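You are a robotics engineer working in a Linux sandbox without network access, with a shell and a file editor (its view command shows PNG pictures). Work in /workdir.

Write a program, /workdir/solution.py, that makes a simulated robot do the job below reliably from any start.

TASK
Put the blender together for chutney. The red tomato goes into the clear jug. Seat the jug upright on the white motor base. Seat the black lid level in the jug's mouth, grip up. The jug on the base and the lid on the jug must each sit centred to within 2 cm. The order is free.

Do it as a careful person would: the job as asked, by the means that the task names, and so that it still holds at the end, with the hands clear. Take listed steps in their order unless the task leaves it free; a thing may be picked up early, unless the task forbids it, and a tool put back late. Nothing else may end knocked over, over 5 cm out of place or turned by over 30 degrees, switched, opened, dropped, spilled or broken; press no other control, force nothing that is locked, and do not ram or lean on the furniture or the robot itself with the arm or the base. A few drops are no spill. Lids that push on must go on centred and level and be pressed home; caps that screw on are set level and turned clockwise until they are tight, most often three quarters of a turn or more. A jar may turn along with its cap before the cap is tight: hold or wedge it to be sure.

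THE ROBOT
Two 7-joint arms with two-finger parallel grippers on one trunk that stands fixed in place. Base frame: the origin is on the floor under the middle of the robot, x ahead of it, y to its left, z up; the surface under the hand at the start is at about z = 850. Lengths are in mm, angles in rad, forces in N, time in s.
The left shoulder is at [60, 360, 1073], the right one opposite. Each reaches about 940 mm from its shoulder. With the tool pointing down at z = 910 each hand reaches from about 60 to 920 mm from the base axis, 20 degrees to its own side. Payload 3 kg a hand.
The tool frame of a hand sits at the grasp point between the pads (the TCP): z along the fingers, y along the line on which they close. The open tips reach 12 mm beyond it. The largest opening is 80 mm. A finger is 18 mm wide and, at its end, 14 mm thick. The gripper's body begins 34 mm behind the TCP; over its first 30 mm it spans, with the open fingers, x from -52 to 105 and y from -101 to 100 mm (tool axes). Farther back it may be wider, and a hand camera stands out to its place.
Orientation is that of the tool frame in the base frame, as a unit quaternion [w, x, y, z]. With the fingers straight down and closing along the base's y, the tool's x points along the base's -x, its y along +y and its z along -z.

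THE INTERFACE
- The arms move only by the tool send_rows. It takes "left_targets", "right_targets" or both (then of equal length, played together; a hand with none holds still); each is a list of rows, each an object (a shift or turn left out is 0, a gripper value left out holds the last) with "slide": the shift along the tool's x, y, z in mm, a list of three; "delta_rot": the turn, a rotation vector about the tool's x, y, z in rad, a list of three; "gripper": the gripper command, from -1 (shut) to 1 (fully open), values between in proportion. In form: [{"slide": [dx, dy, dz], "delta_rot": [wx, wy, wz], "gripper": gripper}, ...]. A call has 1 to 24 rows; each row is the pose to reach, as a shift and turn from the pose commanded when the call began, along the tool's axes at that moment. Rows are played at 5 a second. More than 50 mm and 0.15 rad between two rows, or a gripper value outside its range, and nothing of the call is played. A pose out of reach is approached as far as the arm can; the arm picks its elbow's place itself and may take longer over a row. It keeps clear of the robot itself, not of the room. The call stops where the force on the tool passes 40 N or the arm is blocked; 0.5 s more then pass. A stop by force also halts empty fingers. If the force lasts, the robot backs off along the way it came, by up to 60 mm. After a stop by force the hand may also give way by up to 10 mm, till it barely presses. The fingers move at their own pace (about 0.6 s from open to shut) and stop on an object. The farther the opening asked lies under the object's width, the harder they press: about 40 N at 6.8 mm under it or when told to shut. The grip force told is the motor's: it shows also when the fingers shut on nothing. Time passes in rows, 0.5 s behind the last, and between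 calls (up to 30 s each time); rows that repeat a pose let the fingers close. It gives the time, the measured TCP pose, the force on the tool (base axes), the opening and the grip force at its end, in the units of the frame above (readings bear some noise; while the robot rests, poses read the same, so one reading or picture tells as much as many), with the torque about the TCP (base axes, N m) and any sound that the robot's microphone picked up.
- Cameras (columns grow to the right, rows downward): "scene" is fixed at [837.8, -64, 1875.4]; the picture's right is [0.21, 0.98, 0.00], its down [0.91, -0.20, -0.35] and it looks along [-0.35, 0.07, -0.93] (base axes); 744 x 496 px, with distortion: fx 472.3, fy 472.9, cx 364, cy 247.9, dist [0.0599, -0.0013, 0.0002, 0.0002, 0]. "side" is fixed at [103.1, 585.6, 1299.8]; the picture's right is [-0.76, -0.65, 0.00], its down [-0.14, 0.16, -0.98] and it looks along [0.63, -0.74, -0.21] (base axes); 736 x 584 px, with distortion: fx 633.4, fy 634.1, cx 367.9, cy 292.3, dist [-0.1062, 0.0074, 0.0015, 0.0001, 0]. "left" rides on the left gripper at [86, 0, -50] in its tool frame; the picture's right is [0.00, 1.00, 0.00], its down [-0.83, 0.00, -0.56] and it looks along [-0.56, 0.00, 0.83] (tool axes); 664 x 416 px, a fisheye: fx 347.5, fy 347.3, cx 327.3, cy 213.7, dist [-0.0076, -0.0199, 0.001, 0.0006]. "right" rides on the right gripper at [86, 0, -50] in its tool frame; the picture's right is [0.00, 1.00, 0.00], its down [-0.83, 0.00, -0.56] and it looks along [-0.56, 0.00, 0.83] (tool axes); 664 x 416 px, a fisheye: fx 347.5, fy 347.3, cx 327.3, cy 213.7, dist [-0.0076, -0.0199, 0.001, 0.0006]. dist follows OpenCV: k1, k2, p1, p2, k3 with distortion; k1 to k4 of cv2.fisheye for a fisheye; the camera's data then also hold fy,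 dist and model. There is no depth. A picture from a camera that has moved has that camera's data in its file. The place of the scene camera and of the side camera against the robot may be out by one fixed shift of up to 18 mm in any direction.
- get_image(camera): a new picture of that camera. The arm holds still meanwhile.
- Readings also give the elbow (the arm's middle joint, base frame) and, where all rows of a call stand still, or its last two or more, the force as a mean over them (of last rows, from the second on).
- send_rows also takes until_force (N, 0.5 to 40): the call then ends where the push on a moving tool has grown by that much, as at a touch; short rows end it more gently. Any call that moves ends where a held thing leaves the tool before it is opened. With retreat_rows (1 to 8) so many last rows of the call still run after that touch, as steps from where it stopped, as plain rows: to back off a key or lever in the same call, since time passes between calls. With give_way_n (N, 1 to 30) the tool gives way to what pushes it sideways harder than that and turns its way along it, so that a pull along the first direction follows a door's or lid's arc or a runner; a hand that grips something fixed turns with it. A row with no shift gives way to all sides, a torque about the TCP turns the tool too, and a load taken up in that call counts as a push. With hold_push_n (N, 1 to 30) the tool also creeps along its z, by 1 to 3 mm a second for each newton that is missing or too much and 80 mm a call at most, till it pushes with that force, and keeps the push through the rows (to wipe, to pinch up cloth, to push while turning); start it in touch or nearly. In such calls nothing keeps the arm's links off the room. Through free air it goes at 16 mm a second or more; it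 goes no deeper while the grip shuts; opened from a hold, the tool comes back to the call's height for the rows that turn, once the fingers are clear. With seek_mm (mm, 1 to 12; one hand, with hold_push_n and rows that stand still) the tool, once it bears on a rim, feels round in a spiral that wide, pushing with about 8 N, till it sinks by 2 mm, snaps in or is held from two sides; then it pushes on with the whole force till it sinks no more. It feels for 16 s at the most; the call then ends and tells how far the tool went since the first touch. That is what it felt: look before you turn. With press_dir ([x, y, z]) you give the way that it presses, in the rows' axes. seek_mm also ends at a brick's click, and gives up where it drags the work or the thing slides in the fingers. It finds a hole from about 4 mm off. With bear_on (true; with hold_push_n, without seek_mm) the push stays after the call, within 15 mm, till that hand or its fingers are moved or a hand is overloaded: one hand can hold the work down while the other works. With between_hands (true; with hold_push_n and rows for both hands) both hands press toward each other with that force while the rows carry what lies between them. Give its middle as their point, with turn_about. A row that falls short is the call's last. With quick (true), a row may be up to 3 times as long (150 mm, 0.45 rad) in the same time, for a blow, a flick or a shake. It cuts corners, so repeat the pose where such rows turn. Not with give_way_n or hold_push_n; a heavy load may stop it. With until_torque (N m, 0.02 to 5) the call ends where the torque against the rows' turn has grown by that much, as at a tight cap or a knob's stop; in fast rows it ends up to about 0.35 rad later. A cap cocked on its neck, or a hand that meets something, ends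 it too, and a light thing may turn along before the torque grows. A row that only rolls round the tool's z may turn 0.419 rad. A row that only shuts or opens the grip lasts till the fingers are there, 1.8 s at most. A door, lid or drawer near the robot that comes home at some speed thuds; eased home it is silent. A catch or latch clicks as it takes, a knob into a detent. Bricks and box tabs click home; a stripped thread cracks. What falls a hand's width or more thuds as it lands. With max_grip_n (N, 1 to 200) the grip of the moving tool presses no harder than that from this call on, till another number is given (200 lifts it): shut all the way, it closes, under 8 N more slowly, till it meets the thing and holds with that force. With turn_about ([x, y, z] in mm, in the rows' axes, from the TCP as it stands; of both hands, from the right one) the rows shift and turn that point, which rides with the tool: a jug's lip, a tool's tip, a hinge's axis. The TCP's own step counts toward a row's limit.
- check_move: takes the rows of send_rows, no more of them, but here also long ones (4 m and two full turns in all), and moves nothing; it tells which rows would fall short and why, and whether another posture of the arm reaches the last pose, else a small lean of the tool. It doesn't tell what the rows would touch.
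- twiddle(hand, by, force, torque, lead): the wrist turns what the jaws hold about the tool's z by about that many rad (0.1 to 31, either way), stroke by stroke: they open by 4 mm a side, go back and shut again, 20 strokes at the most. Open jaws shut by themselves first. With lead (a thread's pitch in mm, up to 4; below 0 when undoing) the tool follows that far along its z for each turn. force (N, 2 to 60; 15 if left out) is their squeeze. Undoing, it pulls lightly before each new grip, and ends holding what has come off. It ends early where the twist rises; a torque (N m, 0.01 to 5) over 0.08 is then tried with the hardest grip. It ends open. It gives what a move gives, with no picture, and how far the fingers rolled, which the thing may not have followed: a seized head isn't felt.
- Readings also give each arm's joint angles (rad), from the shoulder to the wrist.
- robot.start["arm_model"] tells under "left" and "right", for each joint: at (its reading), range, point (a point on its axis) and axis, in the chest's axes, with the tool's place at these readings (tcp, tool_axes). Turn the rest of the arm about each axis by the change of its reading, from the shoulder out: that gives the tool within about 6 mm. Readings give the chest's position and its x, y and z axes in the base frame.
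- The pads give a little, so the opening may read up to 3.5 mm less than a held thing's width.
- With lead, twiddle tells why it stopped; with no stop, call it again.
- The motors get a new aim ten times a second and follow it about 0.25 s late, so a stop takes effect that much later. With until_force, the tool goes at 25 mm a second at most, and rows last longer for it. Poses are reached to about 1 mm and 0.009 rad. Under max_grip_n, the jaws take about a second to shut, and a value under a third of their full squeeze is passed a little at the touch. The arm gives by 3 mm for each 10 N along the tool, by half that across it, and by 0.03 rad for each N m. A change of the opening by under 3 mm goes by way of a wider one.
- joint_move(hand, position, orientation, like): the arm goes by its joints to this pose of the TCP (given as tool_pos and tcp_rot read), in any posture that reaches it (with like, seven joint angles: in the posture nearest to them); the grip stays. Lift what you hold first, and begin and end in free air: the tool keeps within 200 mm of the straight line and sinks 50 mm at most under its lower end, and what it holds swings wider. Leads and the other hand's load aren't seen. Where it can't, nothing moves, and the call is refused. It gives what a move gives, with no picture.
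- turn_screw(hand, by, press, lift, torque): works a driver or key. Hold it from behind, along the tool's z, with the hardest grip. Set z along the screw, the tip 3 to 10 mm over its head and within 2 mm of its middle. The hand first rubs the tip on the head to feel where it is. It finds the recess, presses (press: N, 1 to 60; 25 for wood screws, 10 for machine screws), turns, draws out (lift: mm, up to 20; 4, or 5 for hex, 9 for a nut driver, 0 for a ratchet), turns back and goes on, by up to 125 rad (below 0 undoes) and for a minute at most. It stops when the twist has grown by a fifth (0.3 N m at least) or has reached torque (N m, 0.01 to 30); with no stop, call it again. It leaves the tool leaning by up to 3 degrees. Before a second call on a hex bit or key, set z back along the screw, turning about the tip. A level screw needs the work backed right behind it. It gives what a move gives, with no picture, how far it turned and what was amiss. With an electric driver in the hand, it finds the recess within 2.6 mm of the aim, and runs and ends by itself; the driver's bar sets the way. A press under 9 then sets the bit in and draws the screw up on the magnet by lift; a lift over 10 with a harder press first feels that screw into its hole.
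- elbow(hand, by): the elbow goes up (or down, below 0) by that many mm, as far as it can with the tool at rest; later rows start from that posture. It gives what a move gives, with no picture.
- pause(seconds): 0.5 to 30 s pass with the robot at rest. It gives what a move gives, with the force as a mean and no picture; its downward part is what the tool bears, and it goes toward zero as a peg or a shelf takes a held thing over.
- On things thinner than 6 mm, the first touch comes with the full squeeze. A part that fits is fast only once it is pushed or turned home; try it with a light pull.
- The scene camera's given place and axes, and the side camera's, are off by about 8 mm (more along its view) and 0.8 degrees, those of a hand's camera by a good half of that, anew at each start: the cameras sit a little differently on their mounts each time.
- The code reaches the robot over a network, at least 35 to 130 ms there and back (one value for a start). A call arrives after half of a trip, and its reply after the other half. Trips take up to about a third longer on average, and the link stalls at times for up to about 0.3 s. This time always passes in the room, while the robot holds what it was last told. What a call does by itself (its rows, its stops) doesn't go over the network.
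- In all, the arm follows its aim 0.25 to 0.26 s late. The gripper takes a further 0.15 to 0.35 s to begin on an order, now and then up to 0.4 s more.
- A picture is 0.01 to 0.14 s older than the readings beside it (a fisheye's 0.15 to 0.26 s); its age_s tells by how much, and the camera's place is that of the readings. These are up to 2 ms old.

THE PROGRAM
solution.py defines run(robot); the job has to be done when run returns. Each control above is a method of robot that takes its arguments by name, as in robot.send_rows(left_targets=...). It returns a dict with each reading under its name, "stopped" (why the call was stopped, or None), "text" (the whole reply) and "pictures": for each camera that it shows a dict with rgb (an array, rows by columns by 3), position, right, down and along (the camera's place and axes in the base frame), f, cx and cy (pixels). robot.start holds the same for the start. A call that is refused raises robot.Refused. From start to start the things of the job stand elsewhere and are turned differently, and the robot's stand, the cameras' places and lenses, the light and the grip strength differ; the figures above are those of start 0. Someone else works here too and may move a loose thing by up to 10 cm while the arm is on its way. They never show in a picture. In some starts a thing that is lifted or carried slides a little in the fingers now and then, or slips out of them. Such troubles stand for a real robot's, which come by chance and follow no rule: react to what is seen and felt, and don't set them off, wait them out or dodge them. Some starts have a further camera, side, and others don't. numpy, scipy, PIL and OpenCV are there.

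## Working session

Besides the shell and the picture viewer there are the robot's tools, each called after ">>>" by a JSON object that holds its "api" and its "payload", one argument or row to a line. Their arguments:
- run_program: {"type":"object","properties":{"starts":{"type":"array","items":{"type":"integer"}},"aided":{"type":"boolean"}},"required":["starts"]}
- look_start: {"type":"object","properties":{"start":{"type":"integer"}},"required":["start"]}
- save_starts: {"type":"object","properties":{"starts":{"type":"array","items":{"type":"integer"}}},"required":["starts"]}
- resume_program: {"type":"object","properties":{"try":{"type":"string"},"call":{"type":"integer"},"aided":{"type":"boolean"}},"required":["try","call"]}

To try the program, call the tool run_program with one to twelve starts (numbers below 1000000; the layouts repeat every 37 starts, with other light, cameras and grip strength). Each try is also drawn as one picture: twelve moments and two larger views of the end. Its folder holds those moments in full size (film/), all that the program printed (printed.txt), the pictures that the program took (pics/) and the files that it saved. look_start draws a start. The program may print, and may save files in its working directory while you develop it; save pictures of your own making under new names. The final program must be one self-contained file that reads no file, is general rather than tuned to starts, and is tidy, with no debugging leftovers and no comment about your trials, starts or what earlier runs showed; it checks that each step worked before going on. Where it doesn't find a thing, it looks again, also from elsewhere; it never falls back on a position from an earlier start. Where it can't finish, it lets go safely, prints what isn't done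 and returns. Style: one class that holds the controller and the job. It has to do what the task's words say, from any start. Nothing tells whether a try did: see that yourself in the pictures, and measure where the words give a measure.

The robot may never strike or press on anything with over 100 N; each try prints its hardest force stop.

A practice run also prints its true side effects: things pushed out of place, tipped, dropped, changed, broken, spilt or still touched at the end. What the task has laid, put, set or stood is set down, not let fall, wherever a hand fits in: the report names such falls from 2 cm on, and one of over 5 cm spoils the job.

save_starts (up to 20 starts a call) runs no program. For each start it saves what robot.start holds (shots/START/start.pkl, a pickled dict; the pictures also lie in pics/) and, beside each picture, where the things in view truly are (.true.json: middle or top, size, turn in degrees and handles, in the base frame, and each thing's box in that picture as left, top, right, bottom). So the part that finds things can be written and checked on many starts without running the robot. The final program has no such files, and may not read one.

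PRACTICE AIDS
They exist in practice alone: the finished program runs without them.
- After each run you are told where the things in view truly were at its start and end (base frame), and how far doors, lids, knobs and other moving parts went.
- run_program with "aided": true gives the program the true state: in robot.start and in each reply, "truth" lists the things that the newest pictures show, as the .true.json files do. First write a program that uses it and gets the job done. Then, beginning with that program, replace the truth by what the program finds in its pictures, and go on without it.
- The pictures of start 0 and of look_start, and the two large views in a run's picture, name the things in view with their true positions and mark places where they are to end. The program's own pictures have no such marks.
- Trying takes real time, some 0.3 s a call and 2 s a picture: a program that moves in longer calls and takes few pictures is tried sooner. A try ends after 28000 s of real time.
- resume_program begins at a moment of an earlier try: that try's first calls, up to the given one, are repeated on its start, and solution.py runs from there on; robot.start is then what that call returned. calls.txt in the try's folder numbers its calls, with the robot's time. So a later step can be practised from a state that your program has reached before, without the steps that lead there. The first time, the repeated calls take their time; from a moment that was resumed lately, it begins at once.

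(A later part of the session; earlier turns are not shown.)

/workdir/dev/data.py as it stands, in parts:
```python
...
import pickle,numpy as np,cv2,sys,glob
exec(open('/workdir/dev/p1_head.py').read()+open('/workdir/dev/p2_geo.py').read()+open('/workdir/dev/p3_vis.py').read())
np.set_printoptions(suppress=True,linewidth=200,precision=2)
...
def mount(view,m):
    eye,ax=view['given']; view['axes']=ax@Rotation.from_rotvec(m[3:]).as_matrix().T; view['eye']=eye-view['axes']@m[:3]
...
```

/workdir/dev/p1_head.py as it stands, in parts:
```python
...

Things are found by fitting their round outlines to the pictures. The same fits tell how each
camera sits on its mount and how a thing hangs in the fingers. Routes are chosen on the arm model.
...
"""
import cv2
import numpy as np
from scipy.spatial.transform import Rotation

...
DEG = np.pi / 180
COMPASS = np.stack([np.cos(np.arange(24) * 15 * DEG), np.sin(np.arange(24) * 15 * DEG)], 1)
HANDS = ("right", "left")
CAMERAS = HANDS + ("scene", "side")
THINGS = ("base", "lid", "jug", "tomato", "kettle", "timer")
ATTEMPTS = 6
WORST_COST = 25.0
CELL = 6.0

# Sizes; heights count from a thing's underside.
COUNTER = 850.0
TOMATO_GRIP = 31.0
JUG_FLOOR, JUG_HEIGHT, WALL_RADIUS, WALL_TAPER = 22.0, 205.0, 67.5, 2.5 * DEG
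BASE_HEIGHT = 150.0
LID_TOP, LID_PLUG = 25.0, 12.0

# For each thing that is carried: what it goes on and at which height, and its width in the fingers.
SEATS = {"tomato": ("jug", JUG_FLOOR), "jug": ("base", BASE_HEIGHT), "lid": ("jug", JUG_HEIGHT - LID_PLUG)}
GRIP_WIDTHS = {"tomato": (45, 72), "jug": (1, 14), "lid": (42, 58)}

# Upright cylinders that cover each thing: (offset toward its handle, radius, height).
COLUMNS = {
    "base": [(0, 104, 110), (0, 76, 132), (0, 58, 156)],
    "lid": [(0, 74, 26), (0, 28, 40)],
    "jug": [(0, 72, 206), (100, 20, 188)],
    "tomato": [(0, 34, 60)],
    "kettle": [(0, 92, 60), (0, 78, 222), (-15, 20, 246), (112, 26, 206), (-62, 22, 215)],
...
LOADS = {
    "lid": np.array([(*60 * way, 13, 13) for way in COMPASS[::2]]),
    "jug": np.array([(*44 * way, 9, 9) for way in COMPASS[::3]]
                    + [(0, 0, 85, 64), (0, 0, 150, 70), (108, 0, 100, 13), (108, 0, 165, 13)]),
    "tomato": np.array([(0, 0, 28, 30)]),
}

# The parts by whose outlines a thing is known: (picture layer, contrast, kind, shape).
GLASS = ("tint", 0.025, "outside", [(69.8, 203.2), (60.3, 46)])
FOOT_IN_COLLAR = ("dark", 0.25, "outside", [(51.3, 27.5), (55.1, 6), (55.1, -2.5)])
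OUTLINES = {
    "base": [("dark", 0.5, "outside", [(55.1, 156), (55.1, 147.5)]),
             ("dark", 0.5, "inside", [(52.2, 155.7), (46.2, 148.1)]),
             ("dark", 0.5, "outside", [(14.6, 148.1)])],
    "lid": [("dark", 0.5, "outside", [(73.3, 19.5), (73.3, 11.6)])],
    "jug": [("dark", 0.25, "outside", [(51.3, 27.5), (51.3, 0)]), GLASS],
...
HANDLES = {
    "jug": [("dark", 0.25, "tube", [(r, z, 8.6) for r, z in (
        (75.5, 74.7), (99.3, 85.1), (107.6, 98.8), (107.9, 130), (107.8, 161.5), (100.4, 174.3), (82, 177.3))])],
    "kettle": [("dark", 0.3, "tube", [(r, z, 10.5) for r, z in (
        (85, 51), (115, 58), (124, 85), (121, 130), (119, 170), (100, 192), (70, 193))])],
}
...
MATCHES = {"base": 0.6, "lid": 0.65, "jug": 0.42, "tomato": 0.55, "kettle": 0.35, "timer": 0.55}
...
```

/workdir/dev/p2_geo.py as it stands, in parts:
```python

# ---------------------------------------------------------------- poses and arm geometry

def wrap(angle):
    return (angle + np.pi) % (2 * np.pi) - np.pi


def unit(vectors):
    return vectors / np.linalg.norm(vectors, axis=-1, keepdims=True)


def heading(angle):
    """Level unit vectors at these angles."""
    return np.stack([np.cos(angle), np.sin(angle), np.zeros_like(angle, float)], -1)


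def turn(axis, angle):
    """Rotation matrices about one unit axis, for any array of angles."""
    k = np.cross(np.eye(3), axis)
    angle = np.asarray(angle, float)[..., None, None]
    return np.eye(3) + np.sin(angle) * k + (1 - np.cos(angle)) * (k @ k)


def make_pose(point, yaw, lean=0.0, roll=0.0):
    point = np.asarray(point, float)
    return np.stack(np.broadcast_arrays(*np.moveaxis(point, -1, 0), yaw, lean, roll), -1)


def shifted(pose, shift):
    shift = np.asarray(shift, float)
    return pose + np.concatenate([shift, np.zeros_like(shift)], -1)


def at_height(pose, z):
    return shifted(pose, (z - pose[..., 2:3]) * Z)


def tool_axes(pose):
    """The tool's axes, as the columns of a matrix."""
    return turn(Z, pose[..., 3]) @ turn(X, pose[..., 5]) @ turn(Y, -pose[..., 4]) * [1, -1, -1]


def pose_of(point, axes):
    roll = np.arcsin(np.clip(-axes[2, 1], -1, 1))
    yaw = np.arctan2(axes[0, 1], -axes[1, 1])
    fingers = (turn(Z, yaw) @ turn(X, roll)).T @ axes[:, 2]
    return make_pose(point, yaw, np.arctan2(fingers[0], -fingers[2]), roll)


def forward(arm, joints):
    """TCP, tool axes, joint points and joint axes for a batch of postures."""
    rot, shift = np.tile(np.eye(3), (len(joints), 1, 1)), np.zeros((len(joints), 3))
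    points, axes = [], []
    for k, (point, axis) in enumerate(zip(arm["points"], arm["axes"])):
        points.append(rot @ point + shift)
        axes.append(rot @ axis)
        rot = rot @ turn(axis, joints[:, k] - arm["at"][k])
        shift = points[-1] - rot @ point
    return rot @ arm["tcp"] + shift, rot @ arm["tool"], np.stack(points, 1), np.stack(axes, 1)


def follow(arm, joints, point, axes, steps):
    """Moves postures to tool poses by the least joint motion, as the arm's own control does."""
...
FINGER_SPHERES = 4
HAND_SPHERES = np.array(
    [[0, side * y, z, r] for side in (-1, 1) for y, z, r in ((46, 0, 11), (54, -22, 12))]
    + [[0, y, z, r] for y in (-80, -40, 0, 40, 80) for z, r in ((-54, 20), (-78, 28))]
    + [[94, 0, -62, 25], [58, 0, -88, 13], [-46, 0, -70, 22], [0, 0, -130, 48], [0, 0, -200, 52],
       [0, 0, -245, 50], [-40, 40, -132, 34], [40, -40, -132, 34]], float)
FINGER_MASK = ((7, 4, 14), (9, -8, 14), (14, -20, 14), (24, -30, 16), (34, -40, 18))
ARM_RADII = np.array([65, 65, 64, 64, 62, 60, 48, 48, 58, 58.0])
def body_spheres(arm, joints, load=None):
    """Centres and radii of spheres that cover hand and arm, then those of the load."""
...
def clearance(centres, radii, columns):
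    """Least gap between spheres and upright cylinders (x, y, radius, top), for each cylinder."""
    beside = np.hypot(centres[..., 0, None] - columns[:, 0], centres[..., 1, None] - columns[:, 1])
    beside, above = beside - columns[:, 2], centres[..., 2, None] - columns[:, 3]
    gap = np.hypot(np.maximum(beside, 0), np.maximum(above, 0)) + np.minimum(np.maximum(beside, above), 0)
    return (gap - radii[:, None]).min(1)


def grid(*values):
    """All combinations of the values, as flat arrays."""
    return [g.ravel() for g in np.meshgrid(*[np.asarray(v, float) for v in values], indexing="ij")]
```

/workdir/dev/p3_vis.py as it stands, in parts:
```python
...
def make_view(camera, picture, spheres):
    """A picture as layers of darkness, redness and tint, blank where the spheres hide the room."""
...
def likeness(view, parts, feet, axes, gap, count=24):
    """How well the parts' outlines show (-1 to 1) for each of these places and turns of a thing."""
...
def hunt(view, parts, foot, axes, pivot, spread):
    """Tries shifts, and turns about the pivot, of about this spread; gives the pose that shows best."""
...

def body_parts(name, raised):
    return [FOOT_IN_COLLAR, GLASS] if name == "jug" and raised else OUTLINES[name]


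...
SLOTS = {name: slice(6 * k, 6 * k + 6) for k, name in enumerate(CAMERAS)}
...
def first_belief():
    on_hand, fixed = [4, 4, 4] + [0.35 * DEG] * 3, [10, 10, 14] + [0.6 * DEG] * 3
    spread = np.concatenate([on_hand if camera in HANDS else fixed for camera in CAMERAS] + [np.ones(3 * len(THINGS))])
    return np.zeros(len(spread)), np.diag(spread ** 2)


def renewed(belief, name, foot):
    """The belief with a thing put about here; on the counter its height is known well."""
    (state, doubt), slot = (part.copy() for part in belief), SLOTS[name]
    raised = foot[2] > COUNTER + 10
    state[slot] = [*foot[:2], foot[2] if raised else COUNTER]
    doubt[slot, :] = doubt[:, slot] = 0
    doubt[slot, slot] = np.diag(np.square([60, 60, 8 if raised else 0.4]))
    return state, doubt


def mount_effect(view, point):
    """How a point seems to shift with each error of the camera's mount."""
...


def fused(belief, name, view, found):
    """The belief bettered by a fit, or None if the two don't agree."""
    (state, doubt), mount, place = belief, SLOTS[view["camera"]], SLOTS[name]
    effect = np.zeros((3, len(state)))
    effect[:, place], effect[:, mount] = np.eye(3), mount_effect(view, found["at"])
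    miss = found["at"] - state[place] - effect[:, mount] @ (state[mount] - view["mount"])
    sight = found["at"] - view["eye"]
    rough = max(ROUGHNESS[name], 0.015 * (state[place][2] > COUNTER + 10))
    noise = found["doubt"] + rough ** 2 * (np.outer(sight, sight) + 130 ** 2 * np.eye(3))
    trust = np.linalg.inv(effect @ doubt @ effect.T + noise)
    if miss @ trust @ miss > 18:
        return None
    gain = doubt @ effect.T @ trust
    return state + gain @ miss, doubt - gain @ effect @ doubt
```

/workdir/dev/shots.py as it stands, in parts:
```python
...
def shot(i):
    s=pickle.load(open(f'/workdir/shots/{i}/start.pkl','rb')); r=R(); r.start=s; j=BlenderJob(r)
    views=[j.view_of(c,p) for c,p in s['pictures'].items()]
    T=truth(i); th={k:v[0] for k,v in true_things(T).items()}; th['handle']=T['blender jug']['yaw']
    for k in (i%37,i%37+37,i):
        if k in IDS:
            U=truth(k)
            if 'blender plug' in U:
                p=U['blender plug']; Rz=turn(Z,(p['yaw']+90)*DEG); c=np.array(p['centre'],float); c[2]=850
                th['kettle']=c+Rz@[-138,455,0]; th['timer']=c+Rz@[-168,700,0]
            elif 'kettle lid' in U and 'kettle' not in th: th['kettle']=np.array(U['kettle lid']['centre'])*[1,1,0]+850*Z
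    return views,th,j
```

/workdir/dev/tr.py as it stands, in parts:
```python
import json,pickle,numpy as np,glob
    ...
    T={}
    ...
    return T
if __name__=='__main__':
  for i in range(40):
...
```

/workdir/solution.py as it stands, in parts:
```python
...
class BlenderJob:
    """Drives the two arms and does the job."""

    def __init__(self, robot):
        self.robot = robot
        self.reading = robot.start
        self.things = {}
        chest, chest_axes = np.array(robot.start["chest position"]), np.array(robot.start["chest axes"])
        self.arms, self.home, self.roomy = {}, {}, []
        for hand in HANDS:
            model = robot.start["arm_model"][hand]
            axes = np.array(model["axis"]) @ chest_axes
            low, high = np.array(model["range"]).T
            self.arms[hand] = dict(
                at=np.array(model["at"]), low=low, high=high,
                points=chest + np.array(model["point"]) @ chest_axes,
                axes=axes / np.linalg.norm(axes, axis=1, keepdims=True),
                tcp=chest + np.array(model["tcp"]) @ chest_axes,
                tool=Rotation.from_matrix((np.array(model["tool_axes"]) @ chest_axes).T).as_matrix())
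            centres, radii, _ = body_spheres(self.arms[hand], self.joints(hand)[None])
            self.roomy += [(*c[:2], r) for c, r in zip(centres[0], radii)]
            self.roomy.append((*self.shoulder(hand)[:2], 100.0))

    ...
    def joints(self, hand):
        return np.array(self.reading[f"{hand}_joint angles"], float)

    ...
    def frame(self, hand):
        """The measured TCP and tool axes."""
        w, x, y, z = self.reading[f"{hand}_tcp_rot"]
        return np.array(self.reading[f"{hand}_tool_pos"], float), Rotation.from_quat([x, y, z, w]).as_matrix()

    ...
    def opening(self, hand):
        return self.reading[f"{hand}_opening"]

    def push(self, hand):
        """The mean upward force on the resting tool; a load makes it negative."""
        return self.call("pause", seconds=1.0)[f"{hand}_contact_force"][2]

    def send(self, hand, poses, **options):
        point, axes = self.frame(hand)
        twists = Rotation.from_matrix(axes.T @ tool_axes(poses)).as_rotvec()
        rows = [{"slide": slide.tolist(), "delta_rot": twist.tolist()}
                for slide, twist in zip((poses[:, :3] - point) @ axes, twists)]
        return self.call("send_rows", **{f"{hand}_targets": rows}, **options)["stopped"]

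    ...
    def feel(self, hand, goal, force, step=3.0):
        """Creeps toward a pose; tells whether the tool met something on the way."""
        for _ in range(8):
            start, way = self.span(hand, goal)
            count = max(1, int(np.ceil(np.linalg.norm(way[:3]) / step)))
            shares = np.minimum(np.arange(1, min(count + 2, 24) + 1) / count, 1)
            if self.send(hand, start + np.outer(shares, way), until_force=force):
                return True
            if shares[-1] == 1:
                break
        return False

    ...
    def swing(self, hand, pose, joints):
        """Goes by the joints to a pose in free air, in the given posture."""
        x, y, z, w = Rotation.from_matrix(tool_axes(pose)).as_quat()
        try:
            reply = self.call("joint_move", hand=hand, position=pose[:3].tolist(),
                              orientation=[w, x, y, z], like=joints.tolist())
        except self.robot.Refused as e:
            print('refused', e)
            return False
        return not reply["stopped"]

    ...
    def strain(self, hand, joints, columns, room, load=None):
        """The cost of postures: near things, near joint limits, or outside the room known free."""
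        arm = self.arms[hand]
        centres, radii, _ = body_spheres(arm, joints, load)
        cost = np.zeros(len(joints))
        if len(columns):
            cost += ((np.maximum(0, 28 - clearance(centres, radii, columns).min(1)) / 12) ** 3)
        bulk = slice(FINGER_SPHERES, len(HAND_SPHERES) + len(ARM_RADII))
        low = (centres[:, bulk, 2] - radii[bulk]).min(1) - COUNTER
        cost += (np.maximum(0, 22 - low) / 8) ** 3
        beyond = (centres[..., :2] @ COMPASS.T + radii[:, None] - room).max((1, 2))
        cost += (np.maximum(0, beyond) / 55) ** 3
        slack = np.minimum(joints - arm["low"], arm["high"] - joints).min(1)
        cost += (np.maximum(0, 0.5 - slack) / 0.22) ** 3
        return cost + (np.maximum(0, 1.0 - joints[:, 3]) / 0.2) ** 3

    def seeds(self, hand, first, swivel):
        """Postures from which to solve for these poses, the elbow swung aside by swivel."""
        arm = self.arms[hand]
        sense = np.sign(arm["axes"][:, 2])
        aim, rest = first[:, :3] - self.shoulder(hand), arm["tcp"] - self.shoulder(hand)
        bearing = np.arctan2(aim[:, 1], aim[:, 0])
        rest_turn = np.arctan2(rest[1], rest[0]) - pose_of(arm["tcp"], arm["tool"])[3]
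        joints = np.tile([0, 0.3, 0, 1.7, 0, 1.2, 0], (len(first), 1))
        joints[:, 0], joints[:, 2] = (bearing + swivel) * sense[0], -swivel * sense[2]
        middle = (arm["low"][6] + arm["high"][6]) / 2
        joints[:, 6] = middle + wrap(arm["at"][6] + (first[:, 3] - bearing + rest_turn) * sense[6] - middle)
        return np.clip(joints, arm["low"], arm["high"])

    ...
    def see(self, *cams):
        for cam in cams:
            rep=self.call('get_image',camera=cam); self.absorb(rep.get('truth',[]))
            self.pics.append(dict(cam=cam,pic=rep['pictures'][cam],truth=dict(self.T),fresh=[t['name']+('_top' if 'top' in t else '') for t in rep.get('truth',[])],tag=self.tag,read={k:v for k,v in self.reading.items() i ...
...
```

View /workdir/viz/m.png

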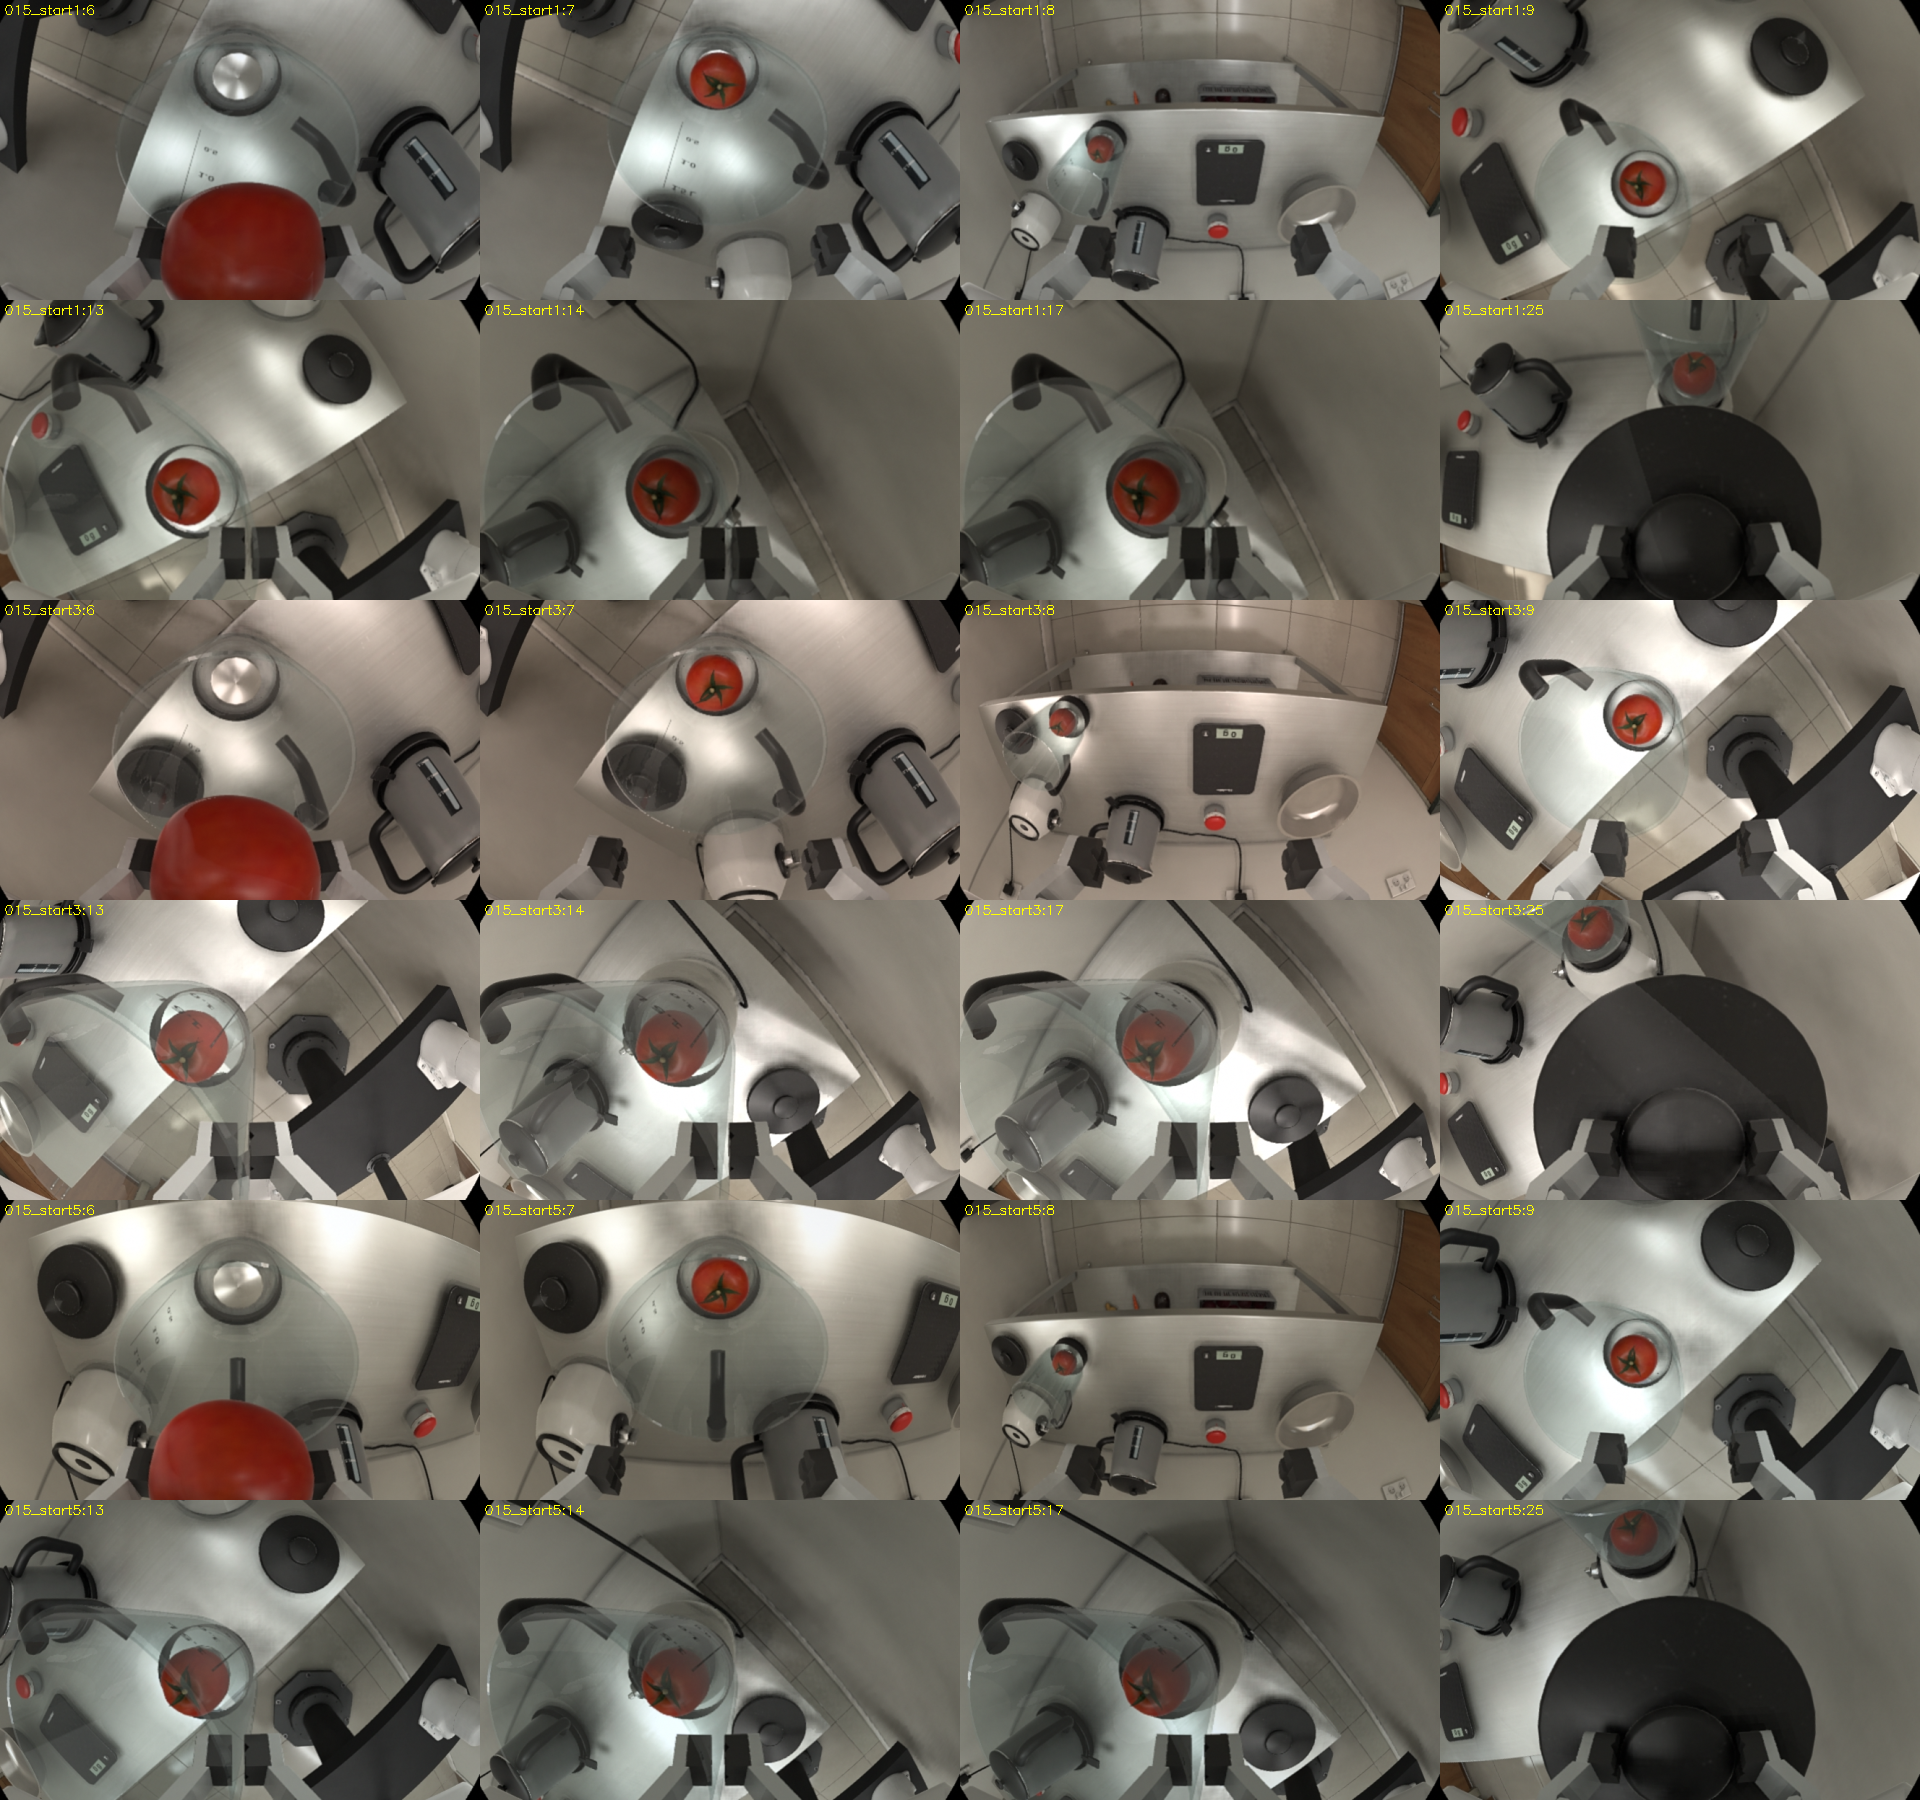

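```bash
cd /workdir/dev; mkdir -p old; cp p1_head.py p2_geo.py p3_vis.py p4_ctl.py p5_see.py old/
python - <<'E'
s=open('p1_head.py').read()
s=s.replace('''import cv2
import numpy as np
''','''from contextlib import suppress

import cv2
import numpy as np
''')
s=s.replace('''THINGS = ("base", "lid", "jug", "tomato", "kettle", "timer")
ATTEMPTS = 6
WORST_COST = 25.0
CELL = 6.0
''','''BYSTANDERS = ("kettle", "timer")
THINGS = ("base", "jug", "lid", "tomato") + BYSTANDERS
ROUNDS = 12
LOOKS = 6
WORST_COST = 25.0
CELL = 6.0
HOVER = 22.0
HAND_EYE, HAND_SIGHT = np.array([86, 0, -50]), np.array([-0.56, 0, 0.83])
''')
s=s.replace('''# For each thing that is carried: what it goes on and at which height, and its width in the fingers.
SEATS = {"tomato": ("jug", JUG_FLOOR), "jug": ("base", BASE_HEIGHT), "lid": ("jug", JUG_HEIGHT - LID_PLUG)}
GRIP_WIDTHS = {"tomato": (45, 72), "jug": (1, 14), "lid": (42, 58)}
''','''# The steps in their order. Each thing goes on a support, at a height, within some play, and is set
# down with a press. The fingers go round it at an opening, squeeze, and then read within widths.
STEPS = {
    "tomato": dict(support="jug", height=JUG_FLOOR, play=35, press=1, opening=80, squeeze=15, widths=(45, 72)),
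    "jug": dict(support="base", height=BASE_HEIGHT, play=9, press=2, opening=44, squeeze=200, widths=(1, 14)),
    "lid": dict(support="jug", height=JUG_HEIGHT - LID_PLUG, play=9, press=12, opening=80, squeeze=200,
                widths=(42, 58)),
}
''')
s=s.replace('''    "tomato": np.array([(0, 0, 28, 30)]),
}
''','''    "tomato": np.array([(0, 0, 28, 30)]),
}

# The radius within which a carried thing hides the room.
SHADOWS = {"lid": 76, "jug": 58, "tomato": 38}
''')
open('p1_head.py','w').write(s)

s=open('p2_geo.py').read()
s=s.replace('''# ---------------------------------------------------------------- poses and arm geometry

''','''def require(condition, setback):
    if not condition:
        raise RuntimeError(setback)


# ---------------------------------------------------------------- poses and arm geometry

''')
s=s.replace('''def forward(arm, joints):''','''def righting(axes):
    """The least turn that sets a thing with these axes upright."""
    return Rotation.from_rotvec(np.cross(axes[:, 2], Z))


def finger_depth(lean):
    """How far the TCP can go under a rim before the gripper's body meets it."""
    return 34 * np.cos(lean) - 16 * np.sin(lean)


def shunning(yaws, tried):
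    """A cost on yaws near those already tried."""
    return sum(np.exp(-(wrap(yaws - yaw) / (30 * DEG)) ** 2) for yaw in tried)


def forward(arm, joints):''')
open('p2_geo.py','w').write(s)
E
cat > p4_ctl.py <<'E'


class BlenderJob:
    """Drives the two arms and does the job."""

    def __init__(self, robot):
        self.robot, self.reading = robot, robot.start
        self.cameras = list(robot.start["pictures"])
        self.belief = first_belief()
        self.things, self.doubted, self.held = {}, set(THINGS), None
        self.tried = {name: [] for name in STEPS}
        self.arms, self.roomy = {}, []
        chest, chest_axes = np.array(robot.start["chest position"]), np.array(robot.start["chest axes"])
        for hand in HANDS:
            model = robot.start["arm_model"][hand]
            low, high = np.array(model["range"]).T
            self.arms[hand] = dict(
                at=np.array(model["at"]), low=low, high=high,
                points=chest + np.array(model["point"]) @ chest_axes, axes=unit(np.array(model["axis"]) @ chest_axes),
                tcp=chest + np.array(model["tcp"]) @ chest_axes,
                tool=Rotation.from_matrix((np.array(model["tool_axes"]) @ chest_axes).T).as_matrix())
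            centres, radii = body_spheres(self.arms[hand], self.joints(hand)[None])
            self.roomy += [*np.column_stack([centres[0, :, :2], radii]), (*self.shoulder(hand)[:2], 100.0)]
        self.views = [self.view_of(camera, picture) for camera, picture in robot.start["pictures"].items()]

    # ------------------------------------------------------------ readings and motion

    def call(self, name, **arguments):
        try:
            reply = getattr(self.robot, name)(**arguments)
        except self.robot.Refused as refusal:
            raise RuntimeError(f"the robot refused: {refusal}") from refusal
        if "clock" in reply:
            self.reading = reply
        return reply

    def joints(self, hand):
        return np.array(self.reading[f"{hand}_joint angles"], float)

    def shoulder(self, hand):
        return self.arms[hand]["points"][0]

    def frame(self, hand):
        """The measured TCP and tool axes."""
        w, x, y, z = self.reading[f"{hand}_tcp_rot"]
        return np.array(self.reading[f"{hand}_tool_pos"], float), Rotation.from_quat([x, y, z, w]).as_matrix()

    def pose(self, hand):
        return pose_of(*self.frame(hand))

    def opening(self, hand):
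        return self.reading[f"{hand}_opening"]

    def holding(self):
        """Whether the fingers still stand as wide as the thing that they took."""
        low, high = STEPS[self.held["name"]]["widths"]
        return low < self.opening(self.held["hand"]) < high

    def send(self, hand, poses, **options):
        """Plays these poses as rows; tells whether they were stopped."""
        point, axes = self.frame(hand)
        twists = Rotation.from_matrix(axes.T @ tool_axes(poses)).as_rotvec()
        rows = [{"slide": slide.tolist(), "delta_rot": twist.tolist()}
                for slide, twist in zip((poses[:, :3] - point) @ axes, twists)]
        stopped = self.call("send_rows", **{f"{hand}_targets": rows}, **options)["stopped"]
        if self.held:
            require(self.holding(), f"the {self.held['name']} slipped out of the fingers")
        return bool(stopped)

    def span(self, hand, goal):
        start = self.pose(hand)
        way = goal - start
        way[3] = wrap(way[3])
        return start, way

    def move(self, hand, goal, step=36.0):
        """Goes to a pose in a straight line, easing in and out."""
        for _ in range(8):
            start, way = self.span(hand, goal)
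            length = max(np.linalg.norm(way[:3]), 330 * np.abs(way[3:]).sum()) / step
            pieces = max(1, np.ceil(length / 18))
            pace = np.array([0.3, 0.7] + [1] * int(length / pieces) + [0.6, 0.25, 0, 0])
            stopped = self.send(hand, start + np.outer(np.cumsum(pace) / pace.sum() / pieces, way))
            require(not stopped, f"the {hand} hand met something on its way")
            if pieces == 1:
                break
        require(np.linalg.norm(self.pose(hand)[:3] - goal[:3]) < 10, f"the {hand} hand fell short")

    def lift(self, hand, height, step=12.0):
        self.move(hand, shifted(self.pose(hand), height * Z), step)

    def feel(self, hand, goal, step=3.0):
        """Creeps toward a pose; tells whether the tool met something on the way."""
        for _ in range(8):
            start, way = self.span(hand, goal)
            count = max(1, int(np.ceil(np.linalg.norm(way[:3]) / step)))
            shares = np.minimum(np.arange(1, min(count + 2, 24) + 1) / count, 1)
            if self.send(hand, start + np.outer(shares, way), until_force=3.5):
                return True
            if shares[-1] == 1:
                break
        return False

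    def bear(self, hand, force):
        """From a touch, sinks or eases off until the tool presses down with this force."""
        for _ in range(8):
            missing = force - self.call("pause", seconds=1.0)[f"{hand}_contact_force"][2]
            if abs(missing) < 1.5 + 0.1 * force:
                break
            self.send(hand, np.array([shifted(self.pose(hand), -np.clip(missing / 4, -2.5, 2.5) * Z)] * 3))

    def grip(self, hand, opening, force=200):
        rows = [{"gripper": opening / 40 - 1}] * (7 if force < 200 else 3)
        self.call("send_rows", **{f"{hand}_targets": rows}, max_grip_n=force)

    def swing(self, plan):
        """Goes by the joints, through free air, to the first pose of a plan."""
        pose = plan["route"][0]
        x, y, z, w = Rotation.from_matrix(tool_axes(pose)).as_quat()
        reply = self.call("joint_move", hand=plan["hand"], position=pose[:3].tolist(),
                          orientation=[w, x, y, z], like=plan["joints"].tolist())
        require(not reply["stopped"], f"the {plan['hand']} arm met something on its way")

    # ------------------------------------------------------------ planning

    def columns(self, without=()):
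        """The known things as upright cylinders (x, y, radius, top)."""
        found = []
        for name, thing in self.things.items():
            for reach, radius, top in COLUMNS[name] if name not in without else []:
                x, y, z = thing["at"] + reach * thing["axes"][:, 0]
                found.append((x, y, radius, z + top))
        return np.array(found).reshape(-1, 4)

    def ceiling(self):
        """A height that nothing on the counter passes."""
        return self.columns()[:, 3].max(initial=COUNTER + 250)

    def strain(self, hand, joints, columns, room, load=None):
        """The cost of postures: near things, near joint limits, or outside the room known free."""
        arm = self.arms[hand]
        centres, radii = body_spheres(arm, joints, load)
        gap = clearance(centres, radii, columns).min(1, initial=100)
        bulk = slice(FINGER_SPHERES, len(HAND_SPHERES) + len(ARM_RADII))
        height = (centres[:, bulk, 2] - radii[bulk]).min(1) - COUNTER
        beyond = (centres[..., :2] @ COMPASS.T + radii[:, None] - room).max((1, 2))
        slack = np.minimum(joints - arm["low"], arm["high"] - joints).min(1)
        excess = [(28 - gap) / 12, (22 - height) / 8, beyond / 55, (0.5 - slack) / 0.22, (1 - joints[:, 3]) / 0.2]
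        return np.sum(np.maximum(excess, 0) ** 3, 0)

    def seeds(self, hand, poses, swivel):
        """Postures from which to solve for these poses, the elbow swung aside by swivel."""
        arm = self.arms[hand]
        sense = np.sign(arm["axes"][:, 2])
        aim, rest = poses[:, :3] - self.shoulder(hand), arm["tcp"] - self.shoulder(hand)
        bearing = np.arctan2(aim[:, 1], aim[:, 0])
        rest_turn = np.arctan2(rest[1], rest[0]) - pose_of(arm["tcp"], arm["tool"])[3]
        joints = np.tile([0, 0.3, 0, 1.7, 0, 1.2, 0], (len(poses), 1))
        joints[:, 0], joints[:, 2] = (bearing + swivel) * sense[0], -swivel * sense[2]
        middle = (arm["low"][6] + arm["high"][6]) / 2
        joints[:, 6] = middle + wrap(arm["at"][6] + (poses[:, 3] - bearing + rest_turn) * sense[6] - middle)
        return np.clip(joints, arm["low"], arm["high"])

    def in_reach(self, hand, routes):
        fingers = tool_axes(routes)[..., 2]
        aim = routes[..., :3] - 207 * fingers - self.shoulder(hand)
        along = np.sum(aim * fingers, -1)
        across = np.linalg.norm(aim - along[..., None] * fingers, axis=-1)
        return (np.hypot(along, across - 88) < 716).all(1)

    def plan(self, hand, routes, costs, legs, best=None):
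        """Plays routes (n, poses, 6) on the arm model; gives the best plan, or the one passed in.

        legs holds for each leg its obstacles and, route by route, the spheres that ride in the tool
        frame. An empty hand swings to the first pose in a posture of choice; a full one is there.
        """
        arm, now, limit = self.arms[hand], self.joints(hand), best["cost"] if best else WORST_COST
        discs = np.vstack([self.roomy, self.columns()[:, :3]])
        room = (discs[:, :2] @ COMPASS.T + discs[:, 2:]).max(0)
        index = np.flatnonzero(self.in_reach(hand, routes) & (costs < limit))
        if not len(index):
            return best
        if self.held:
            entry, worst = np.tile(now, (len(index), 1)), np.zeros(len(index))
        else:
            index, swivel = np.repeat(index, 3), np.tile([-0.9, 0, 0.9], len(index))
            first = routes[index, 0]
            entry = follow(arm, self.seeds(hand, first, swivel), first[:, :3], tool_axes(first), 12)
            worst = np.max([self.strain(hand, now + share * (entry - now), self.columns(), room)
                            for share in np.linspace(0.15, 1, 7)], 0)
        joints, ways = entry, np.diff(routes, axis=1)
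        for leg, (columns, loads) in enumerate(legs):
            length = max(np.linalg.norm(ways[index, leg, :3], axis=1).max() / 45, np.abs(ways[index, leg, 3:]).max() * 4)
            for share in np.linspace(0, 1, int(length) + 2)[1:]:
                pose = routes[index, leg] + share * ways[index, leg]
                joints = follow(arm, joints, pose[:, :3], tool_axes(pose), 3)
                missed = np.linalg.norm(forward(arm, joints)[0] - pose[:, :3], axis=1) > 3
                strain = self.strain(hand, joints, columns, room, None if loads is None else loads[index])
                worst = np.maximum(worst, strain + WORST_COST * missed)
                fair = worst + costs[index] < limit
                if not fair.any():
                    return best
                index, joints, entry, worst = index[fair], joints[fair], entry[fair], worst[fair]
        total = worst + costs[index] + 0.03 * np.abs(entry - now).sum(1)
        k = np.argmin(total)
        return dict(hand=hand, route=routes[index[k]], joints=entry[k], cost=total[k]) if total[k] < limit else best

    def visit(self, hands, poses, costs):
        """Swings a hand to the best of these poses, high over the counter; tells which hand."""
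        best = None
        for hand in hands:
            best = self.plan(hand, np.stack([poses, poses], 1), costs + WORST_COST * (poses[:, 2] < self.ceiling() + 60),
                             [(self.columns(), None)], best)
        require(best, "no free way through the air")
        self.swing(best)
        return best["hand"]

    def park(self, hand):
        """Takes a hand out of the way, its camera on the counter."""
        pose = make_pose(self.shoulder(hand) * [1, 0.9, 0] + [340, 0, COUNTER + 470], np.pi)
        if np.linalg.norm(self.pose(hand)[:3] - pose[:3]) > 20:
            self.visit([hand], pose[None], np.zeros(1))

    def grasps(self, name, lean):
        """The poses with this lean in which the fingers can take a thing, and their costs."""
        thing = self.things[name]
        yaw, side = grid(np.arange(0, 360, 15) * DEG, [-1, 1] if name == "jug" else [0])
        costs = shunning(yaw, self.tried[name]) + (lean / (28 * DEG)) ** 2 + np.zeros(len(yaw))
        if name == "tomato":
            offset = TOMATO_GRIP * Z
        elif name == "lid":
            tip_depth, tip_lead = 12 * np.cos(lean) + 9 * np.sin(lean), max(12 * np.sin(lean) - 9 * np.cos(lean), 0)
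            offset = (LID_TOP + tip_depth - 4) * Z - tip_lead / 2 * heading(yaw)
        else:
            handle, wall = np.arctan2(*thing["axes"][1::-1, 0]), yaw + side * np.pi / 2
            offset = WALL_RADIUS * heading(wall) + (JUG_HEIGHT - min(18, finger_depth(lean) - 4)) * Z
            handle_unseen = np.minimum((wrap(yaw - handle) / (65 * DEG)) ** 4, 2.5)
            costs += handle_unseen + WORST_COST * (np.abs(wrap(wall - handle)) < 35 * DEG)
        point = thing["at"] + righting(thing["axes"]).inv().apply(offset)
        return make_pose(point, yaw, lean, -side * WALL_TAPER), costs

    def plan_step(self, hand, name, foot, axes, grasps, costs, best=None):
        """Plans to take a thing in one of these grasps to its seat, turning it on the way if that helps.

        The route runs through: back from the grasp, above it, the grasp, lifted, over the seat, placed.
        """
        support = STEPS[name]["support"]
        index, change, extra, kept_lean = grid(np.arange(len(grasps)), np.arange(-120, 121, 20) * DEG, [0, 90],
                                               [0, 1] if name == "tomato" else [1])
        grasp, costs = grasps[index.astype(int)], costs[index.astype(int)]
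        seat, top = self.seat(name), self.things[support]["at"][2] + max(c[2] for c in COLUMNS[support])
        if name == "tomato":
            seat = seat + (JUG_HEIGHT - JUG_FLOOR - TOMATO_GRIP - finger_depth(0)) * Z
        offset = (turn(Z, change) @ (grasp[:, :3] - foot)[..., None])[..., 0]
        placed = make_pose(seat + offset, grasp[:, 3] + change, grasp[:, 4] * kept_lean, grasp[:, 5])
        over = shifted(placed, (top + 24 - seat[2] + extra)[:, None] * Z)
        above = at_height(grasp, np.maximum(over[:, 2:3], grasp[:, 2:3] + 50))
        back = shifted(above, -40 * tool_axes(grasp)[..., 2])
        routes = np.stack([back, above, grasp, at_height(grasp, over[:, 2:3]), over, placed], 1)
        loads = np.tile(LOADS[name].astype(float), (len(grasp), 1, 1))
        loads[..., :3] = (foot + LOADS[name][:, :3] @ axes.T - grasp[:, None, :3]) @ tool_axes(grasp)
        others = self.columns([name, "tomato"])
        legs = [(others, None)] * 3 + [(others, loads), (self.columns([name, "tomato", support]), None)]
        costs = costs + 0.15 * np.abs(change) + extra / 40 + 2 * np.abs(placed[:, 4]) * (name == "tomato")
        begin = 2 if self.held else 0
        return self.plan(hand, routes[:, begin:], costs, legs[begin:], best)

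    def choose(self, name):
        """The best hand, grasp and route for a step."""
        thing, best = self.things[name], None
        for lean in np.array([0, 15, 25, 35, 42, 49, 55, 62]) * DEG:
            for hand in HANDS:
                best = self.plan_step(hand, name, thing["at"], thing["axes"], *self.grasps(name, lean), best)
        require(best, f"no hand can bring the {name} to its place")
        return best
E
cat > p5_see.py <<'E'

    # ------------------------------------------------------------ seeing

    def view_of(self, camera, picture, spheres=()):
        """A picture made ready for use, with the robot's own parts and these spheres blanked out."""
        spheres = list(spheres)
        for hand in HANDS:
            if hand == camera:
                point, axes = self.frame(hand)
                spheres += [(*point + axes @ [0, side * (self.opening(hand) / 2 + y), z], radius)
                            for side in (-1, 1) for y, z, radius in FINGER_MASK]
            else:
                centres, radii = body_spheres(self.arms[hand], self.joints(hand)[None])
                spheres += list(np.column_stack([centres[0], radii]))
        return make_view(camera, picture, np.array(spheres))

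    def look(self, camera, past_load=True):
        load = [(*self.load()[0] + 20 * Z, SHADOWS[self.held["name"]])] if self.held and past_load else []
        return self.view_of(camera, self.call("get_image", camera=camera)["pictures"][camera], load)

    def true_up(self, view):
        """Corrects a view by what is known of its camera's mount."""
        eye, axes = view["given"]
        view["mount"] = self.belief[0][SLOTS[view["camera"]]]
        view["axes"] = axes @ Rotation.from_rotvec(-view["mount"][3:]).as_matrix()
        view["eye"] = eye - view["axes"] @ view["mount"][:3]

    def blur(self, view, point):
        """How far a point seen in this view may be out, from what is not known of the mount."""
        slot, effect = SLOTS[view["camera"]], mount_effect(view, point)
        return np.sqrt(np.diag(effect @ self.belief[1][slot, slot] @ effect.T).max())

    def measure(self, name, view, foot, axes, reach):
        """Fits a standing thing to a view, within about reach of this pose; None if it isn't there."""
        self.true_up(view)
        blur, up = self.blur(view, foot), raised(foot)
        tilt = 0.04 if up and name != "tomato" else 1e-4
        spin = 0.1 if name in HANDLES else 1e-4
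        parts = body_parts(name, foot) + HANDLES.get(name, [])
        foot, axes = hunt(view, parts, foot, axes, foot, (reach + blur, reach + blur, blur + 4 * up, tilt, tilt, spin))
        found = fit(view, parts, foot, axes, (40, 40, 40, tilt, tilt, spin))
        return found if found["match"] > MATCHES[name] else None

    def keep(self, name, belief, axes):
        self.belief = belief
        self.things[name] = dict(axes=axes)
        for other, thing in self.things.items():
            thing["at"] = belief[0][SLOTS[other]]

    def expect(self, name, foot, axes):
        """Notes where a thing should now stand, until a look confirms it."""
        self.keep(name, renewed(self.belief, name, foot), righting(axes).as_matrix() @ axes)
        self.doubted.add(name)

    def track(self, name, view):
        """Finds a standing thing again near its known place; tells whether it is there."""
        thing = self.things[name]
        found = self.measure(name, view, thing["at"], thing["axes"], 7)
        if found is None:
            return False
        moved = renewed(self.belief, name, [*found["at"][:2], thing["at"][2]])
        for belief in [moved] if raised(thing["at"]) else [self.belief, moved]:
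            if belief := fused(belief, name, view, found):
                self.keep(name, belief, found["axes"])
                return True
        return False

    def sight(self, name, hand):
        """Looks whether a thing still stands where it did; other things in view help to true up the camera."""
        view = self.look(hand)
        for other in ("base", "jug", "lid"):
            covered = other == "base" and raised(self.things["jug"]["at"])
            if other != name and other not in self.doubted and not covered and not raised(self.things[other]["at"]):
                self.track(other, view)
        return self.track(name, view)

    def likely_places(self, name, views, floor):
        """The places on a level where most views agree that the thing shows."""
        xs, ys = np.arange(100, 1150, CELL), np.arange(-1000, 1000, CELL)
        feet = np.stack(np.broadcast_arrays(xs[:, None], ys, floor), -1)
        parts, votes = body_parts(name, feet[0, 0]), 0
        for view in views:
            self.true_up(view)
            score = np.array([likeness(view, parts, row, UPRIGHT, 4, 16) for row in feet], np.float32)
            size = 2 * int(1 + 1.5 * self.blur(view, feet.mean((0, 1))) / CELL) + 1
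            disc = cv2.getStructuringElement(cv2.MORPH_ELLIPSE, (size, size))
            votes = votes + np.maximum(cv2.dilate(score, disc), 0) ** 2
        votes, places = cv2.GaussianBlur(votes, (0, 0), 1), []
        for _ in range(3):
            places.append(feet.reshape(-1, 3)[np.argmax(votes)])
            votes[np.linalg.norm(feet - places[-1], axis=-1) < 70] = 0
        return places

    def facing(self, name, views, foot):
        """A thing's axes, by the side on which its handle shows."""
        if name not in HANDLES:
            return UPRIGHT
        turns, votes = turn(Z, np.arange(0, 360, 4) * DEG), 0
        for view in views:
            spread = [4 + self.blur(view, foot)] * 2 + [0] * 4
            seen, _ = hunt(view, body_parts(name, foot), foot, UPRIGHT, foot, spread)
            votes = votes + np.maximum(likeness(view, HANDLES[name], np.tile(seen, (90, 1)), turns, 6), 0) ** 2
        return turns[np.argmax(votes)]

    def find(self, name, views):
        """Searches the views for a thing. Gives the likeliest place and whether it surely is there."""
        guesses = []
        for floor in [COUNTER, self.seat(name)[2]] if self.tried.get(name) else [COUNTER]:
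            for foot in self.likely_places(name, views, floor):
                axes = self.facing(name, views, foot)
                fits = [(view, self.measure(name, view, foot, axes, 5)) for view in views]
                fits = sorted((pair for pair in fits if pair[1]), key=lambda pair: np.trace(pair[1]["doubt"]))
                belief, used = renewed(self.belief, name, foot), []
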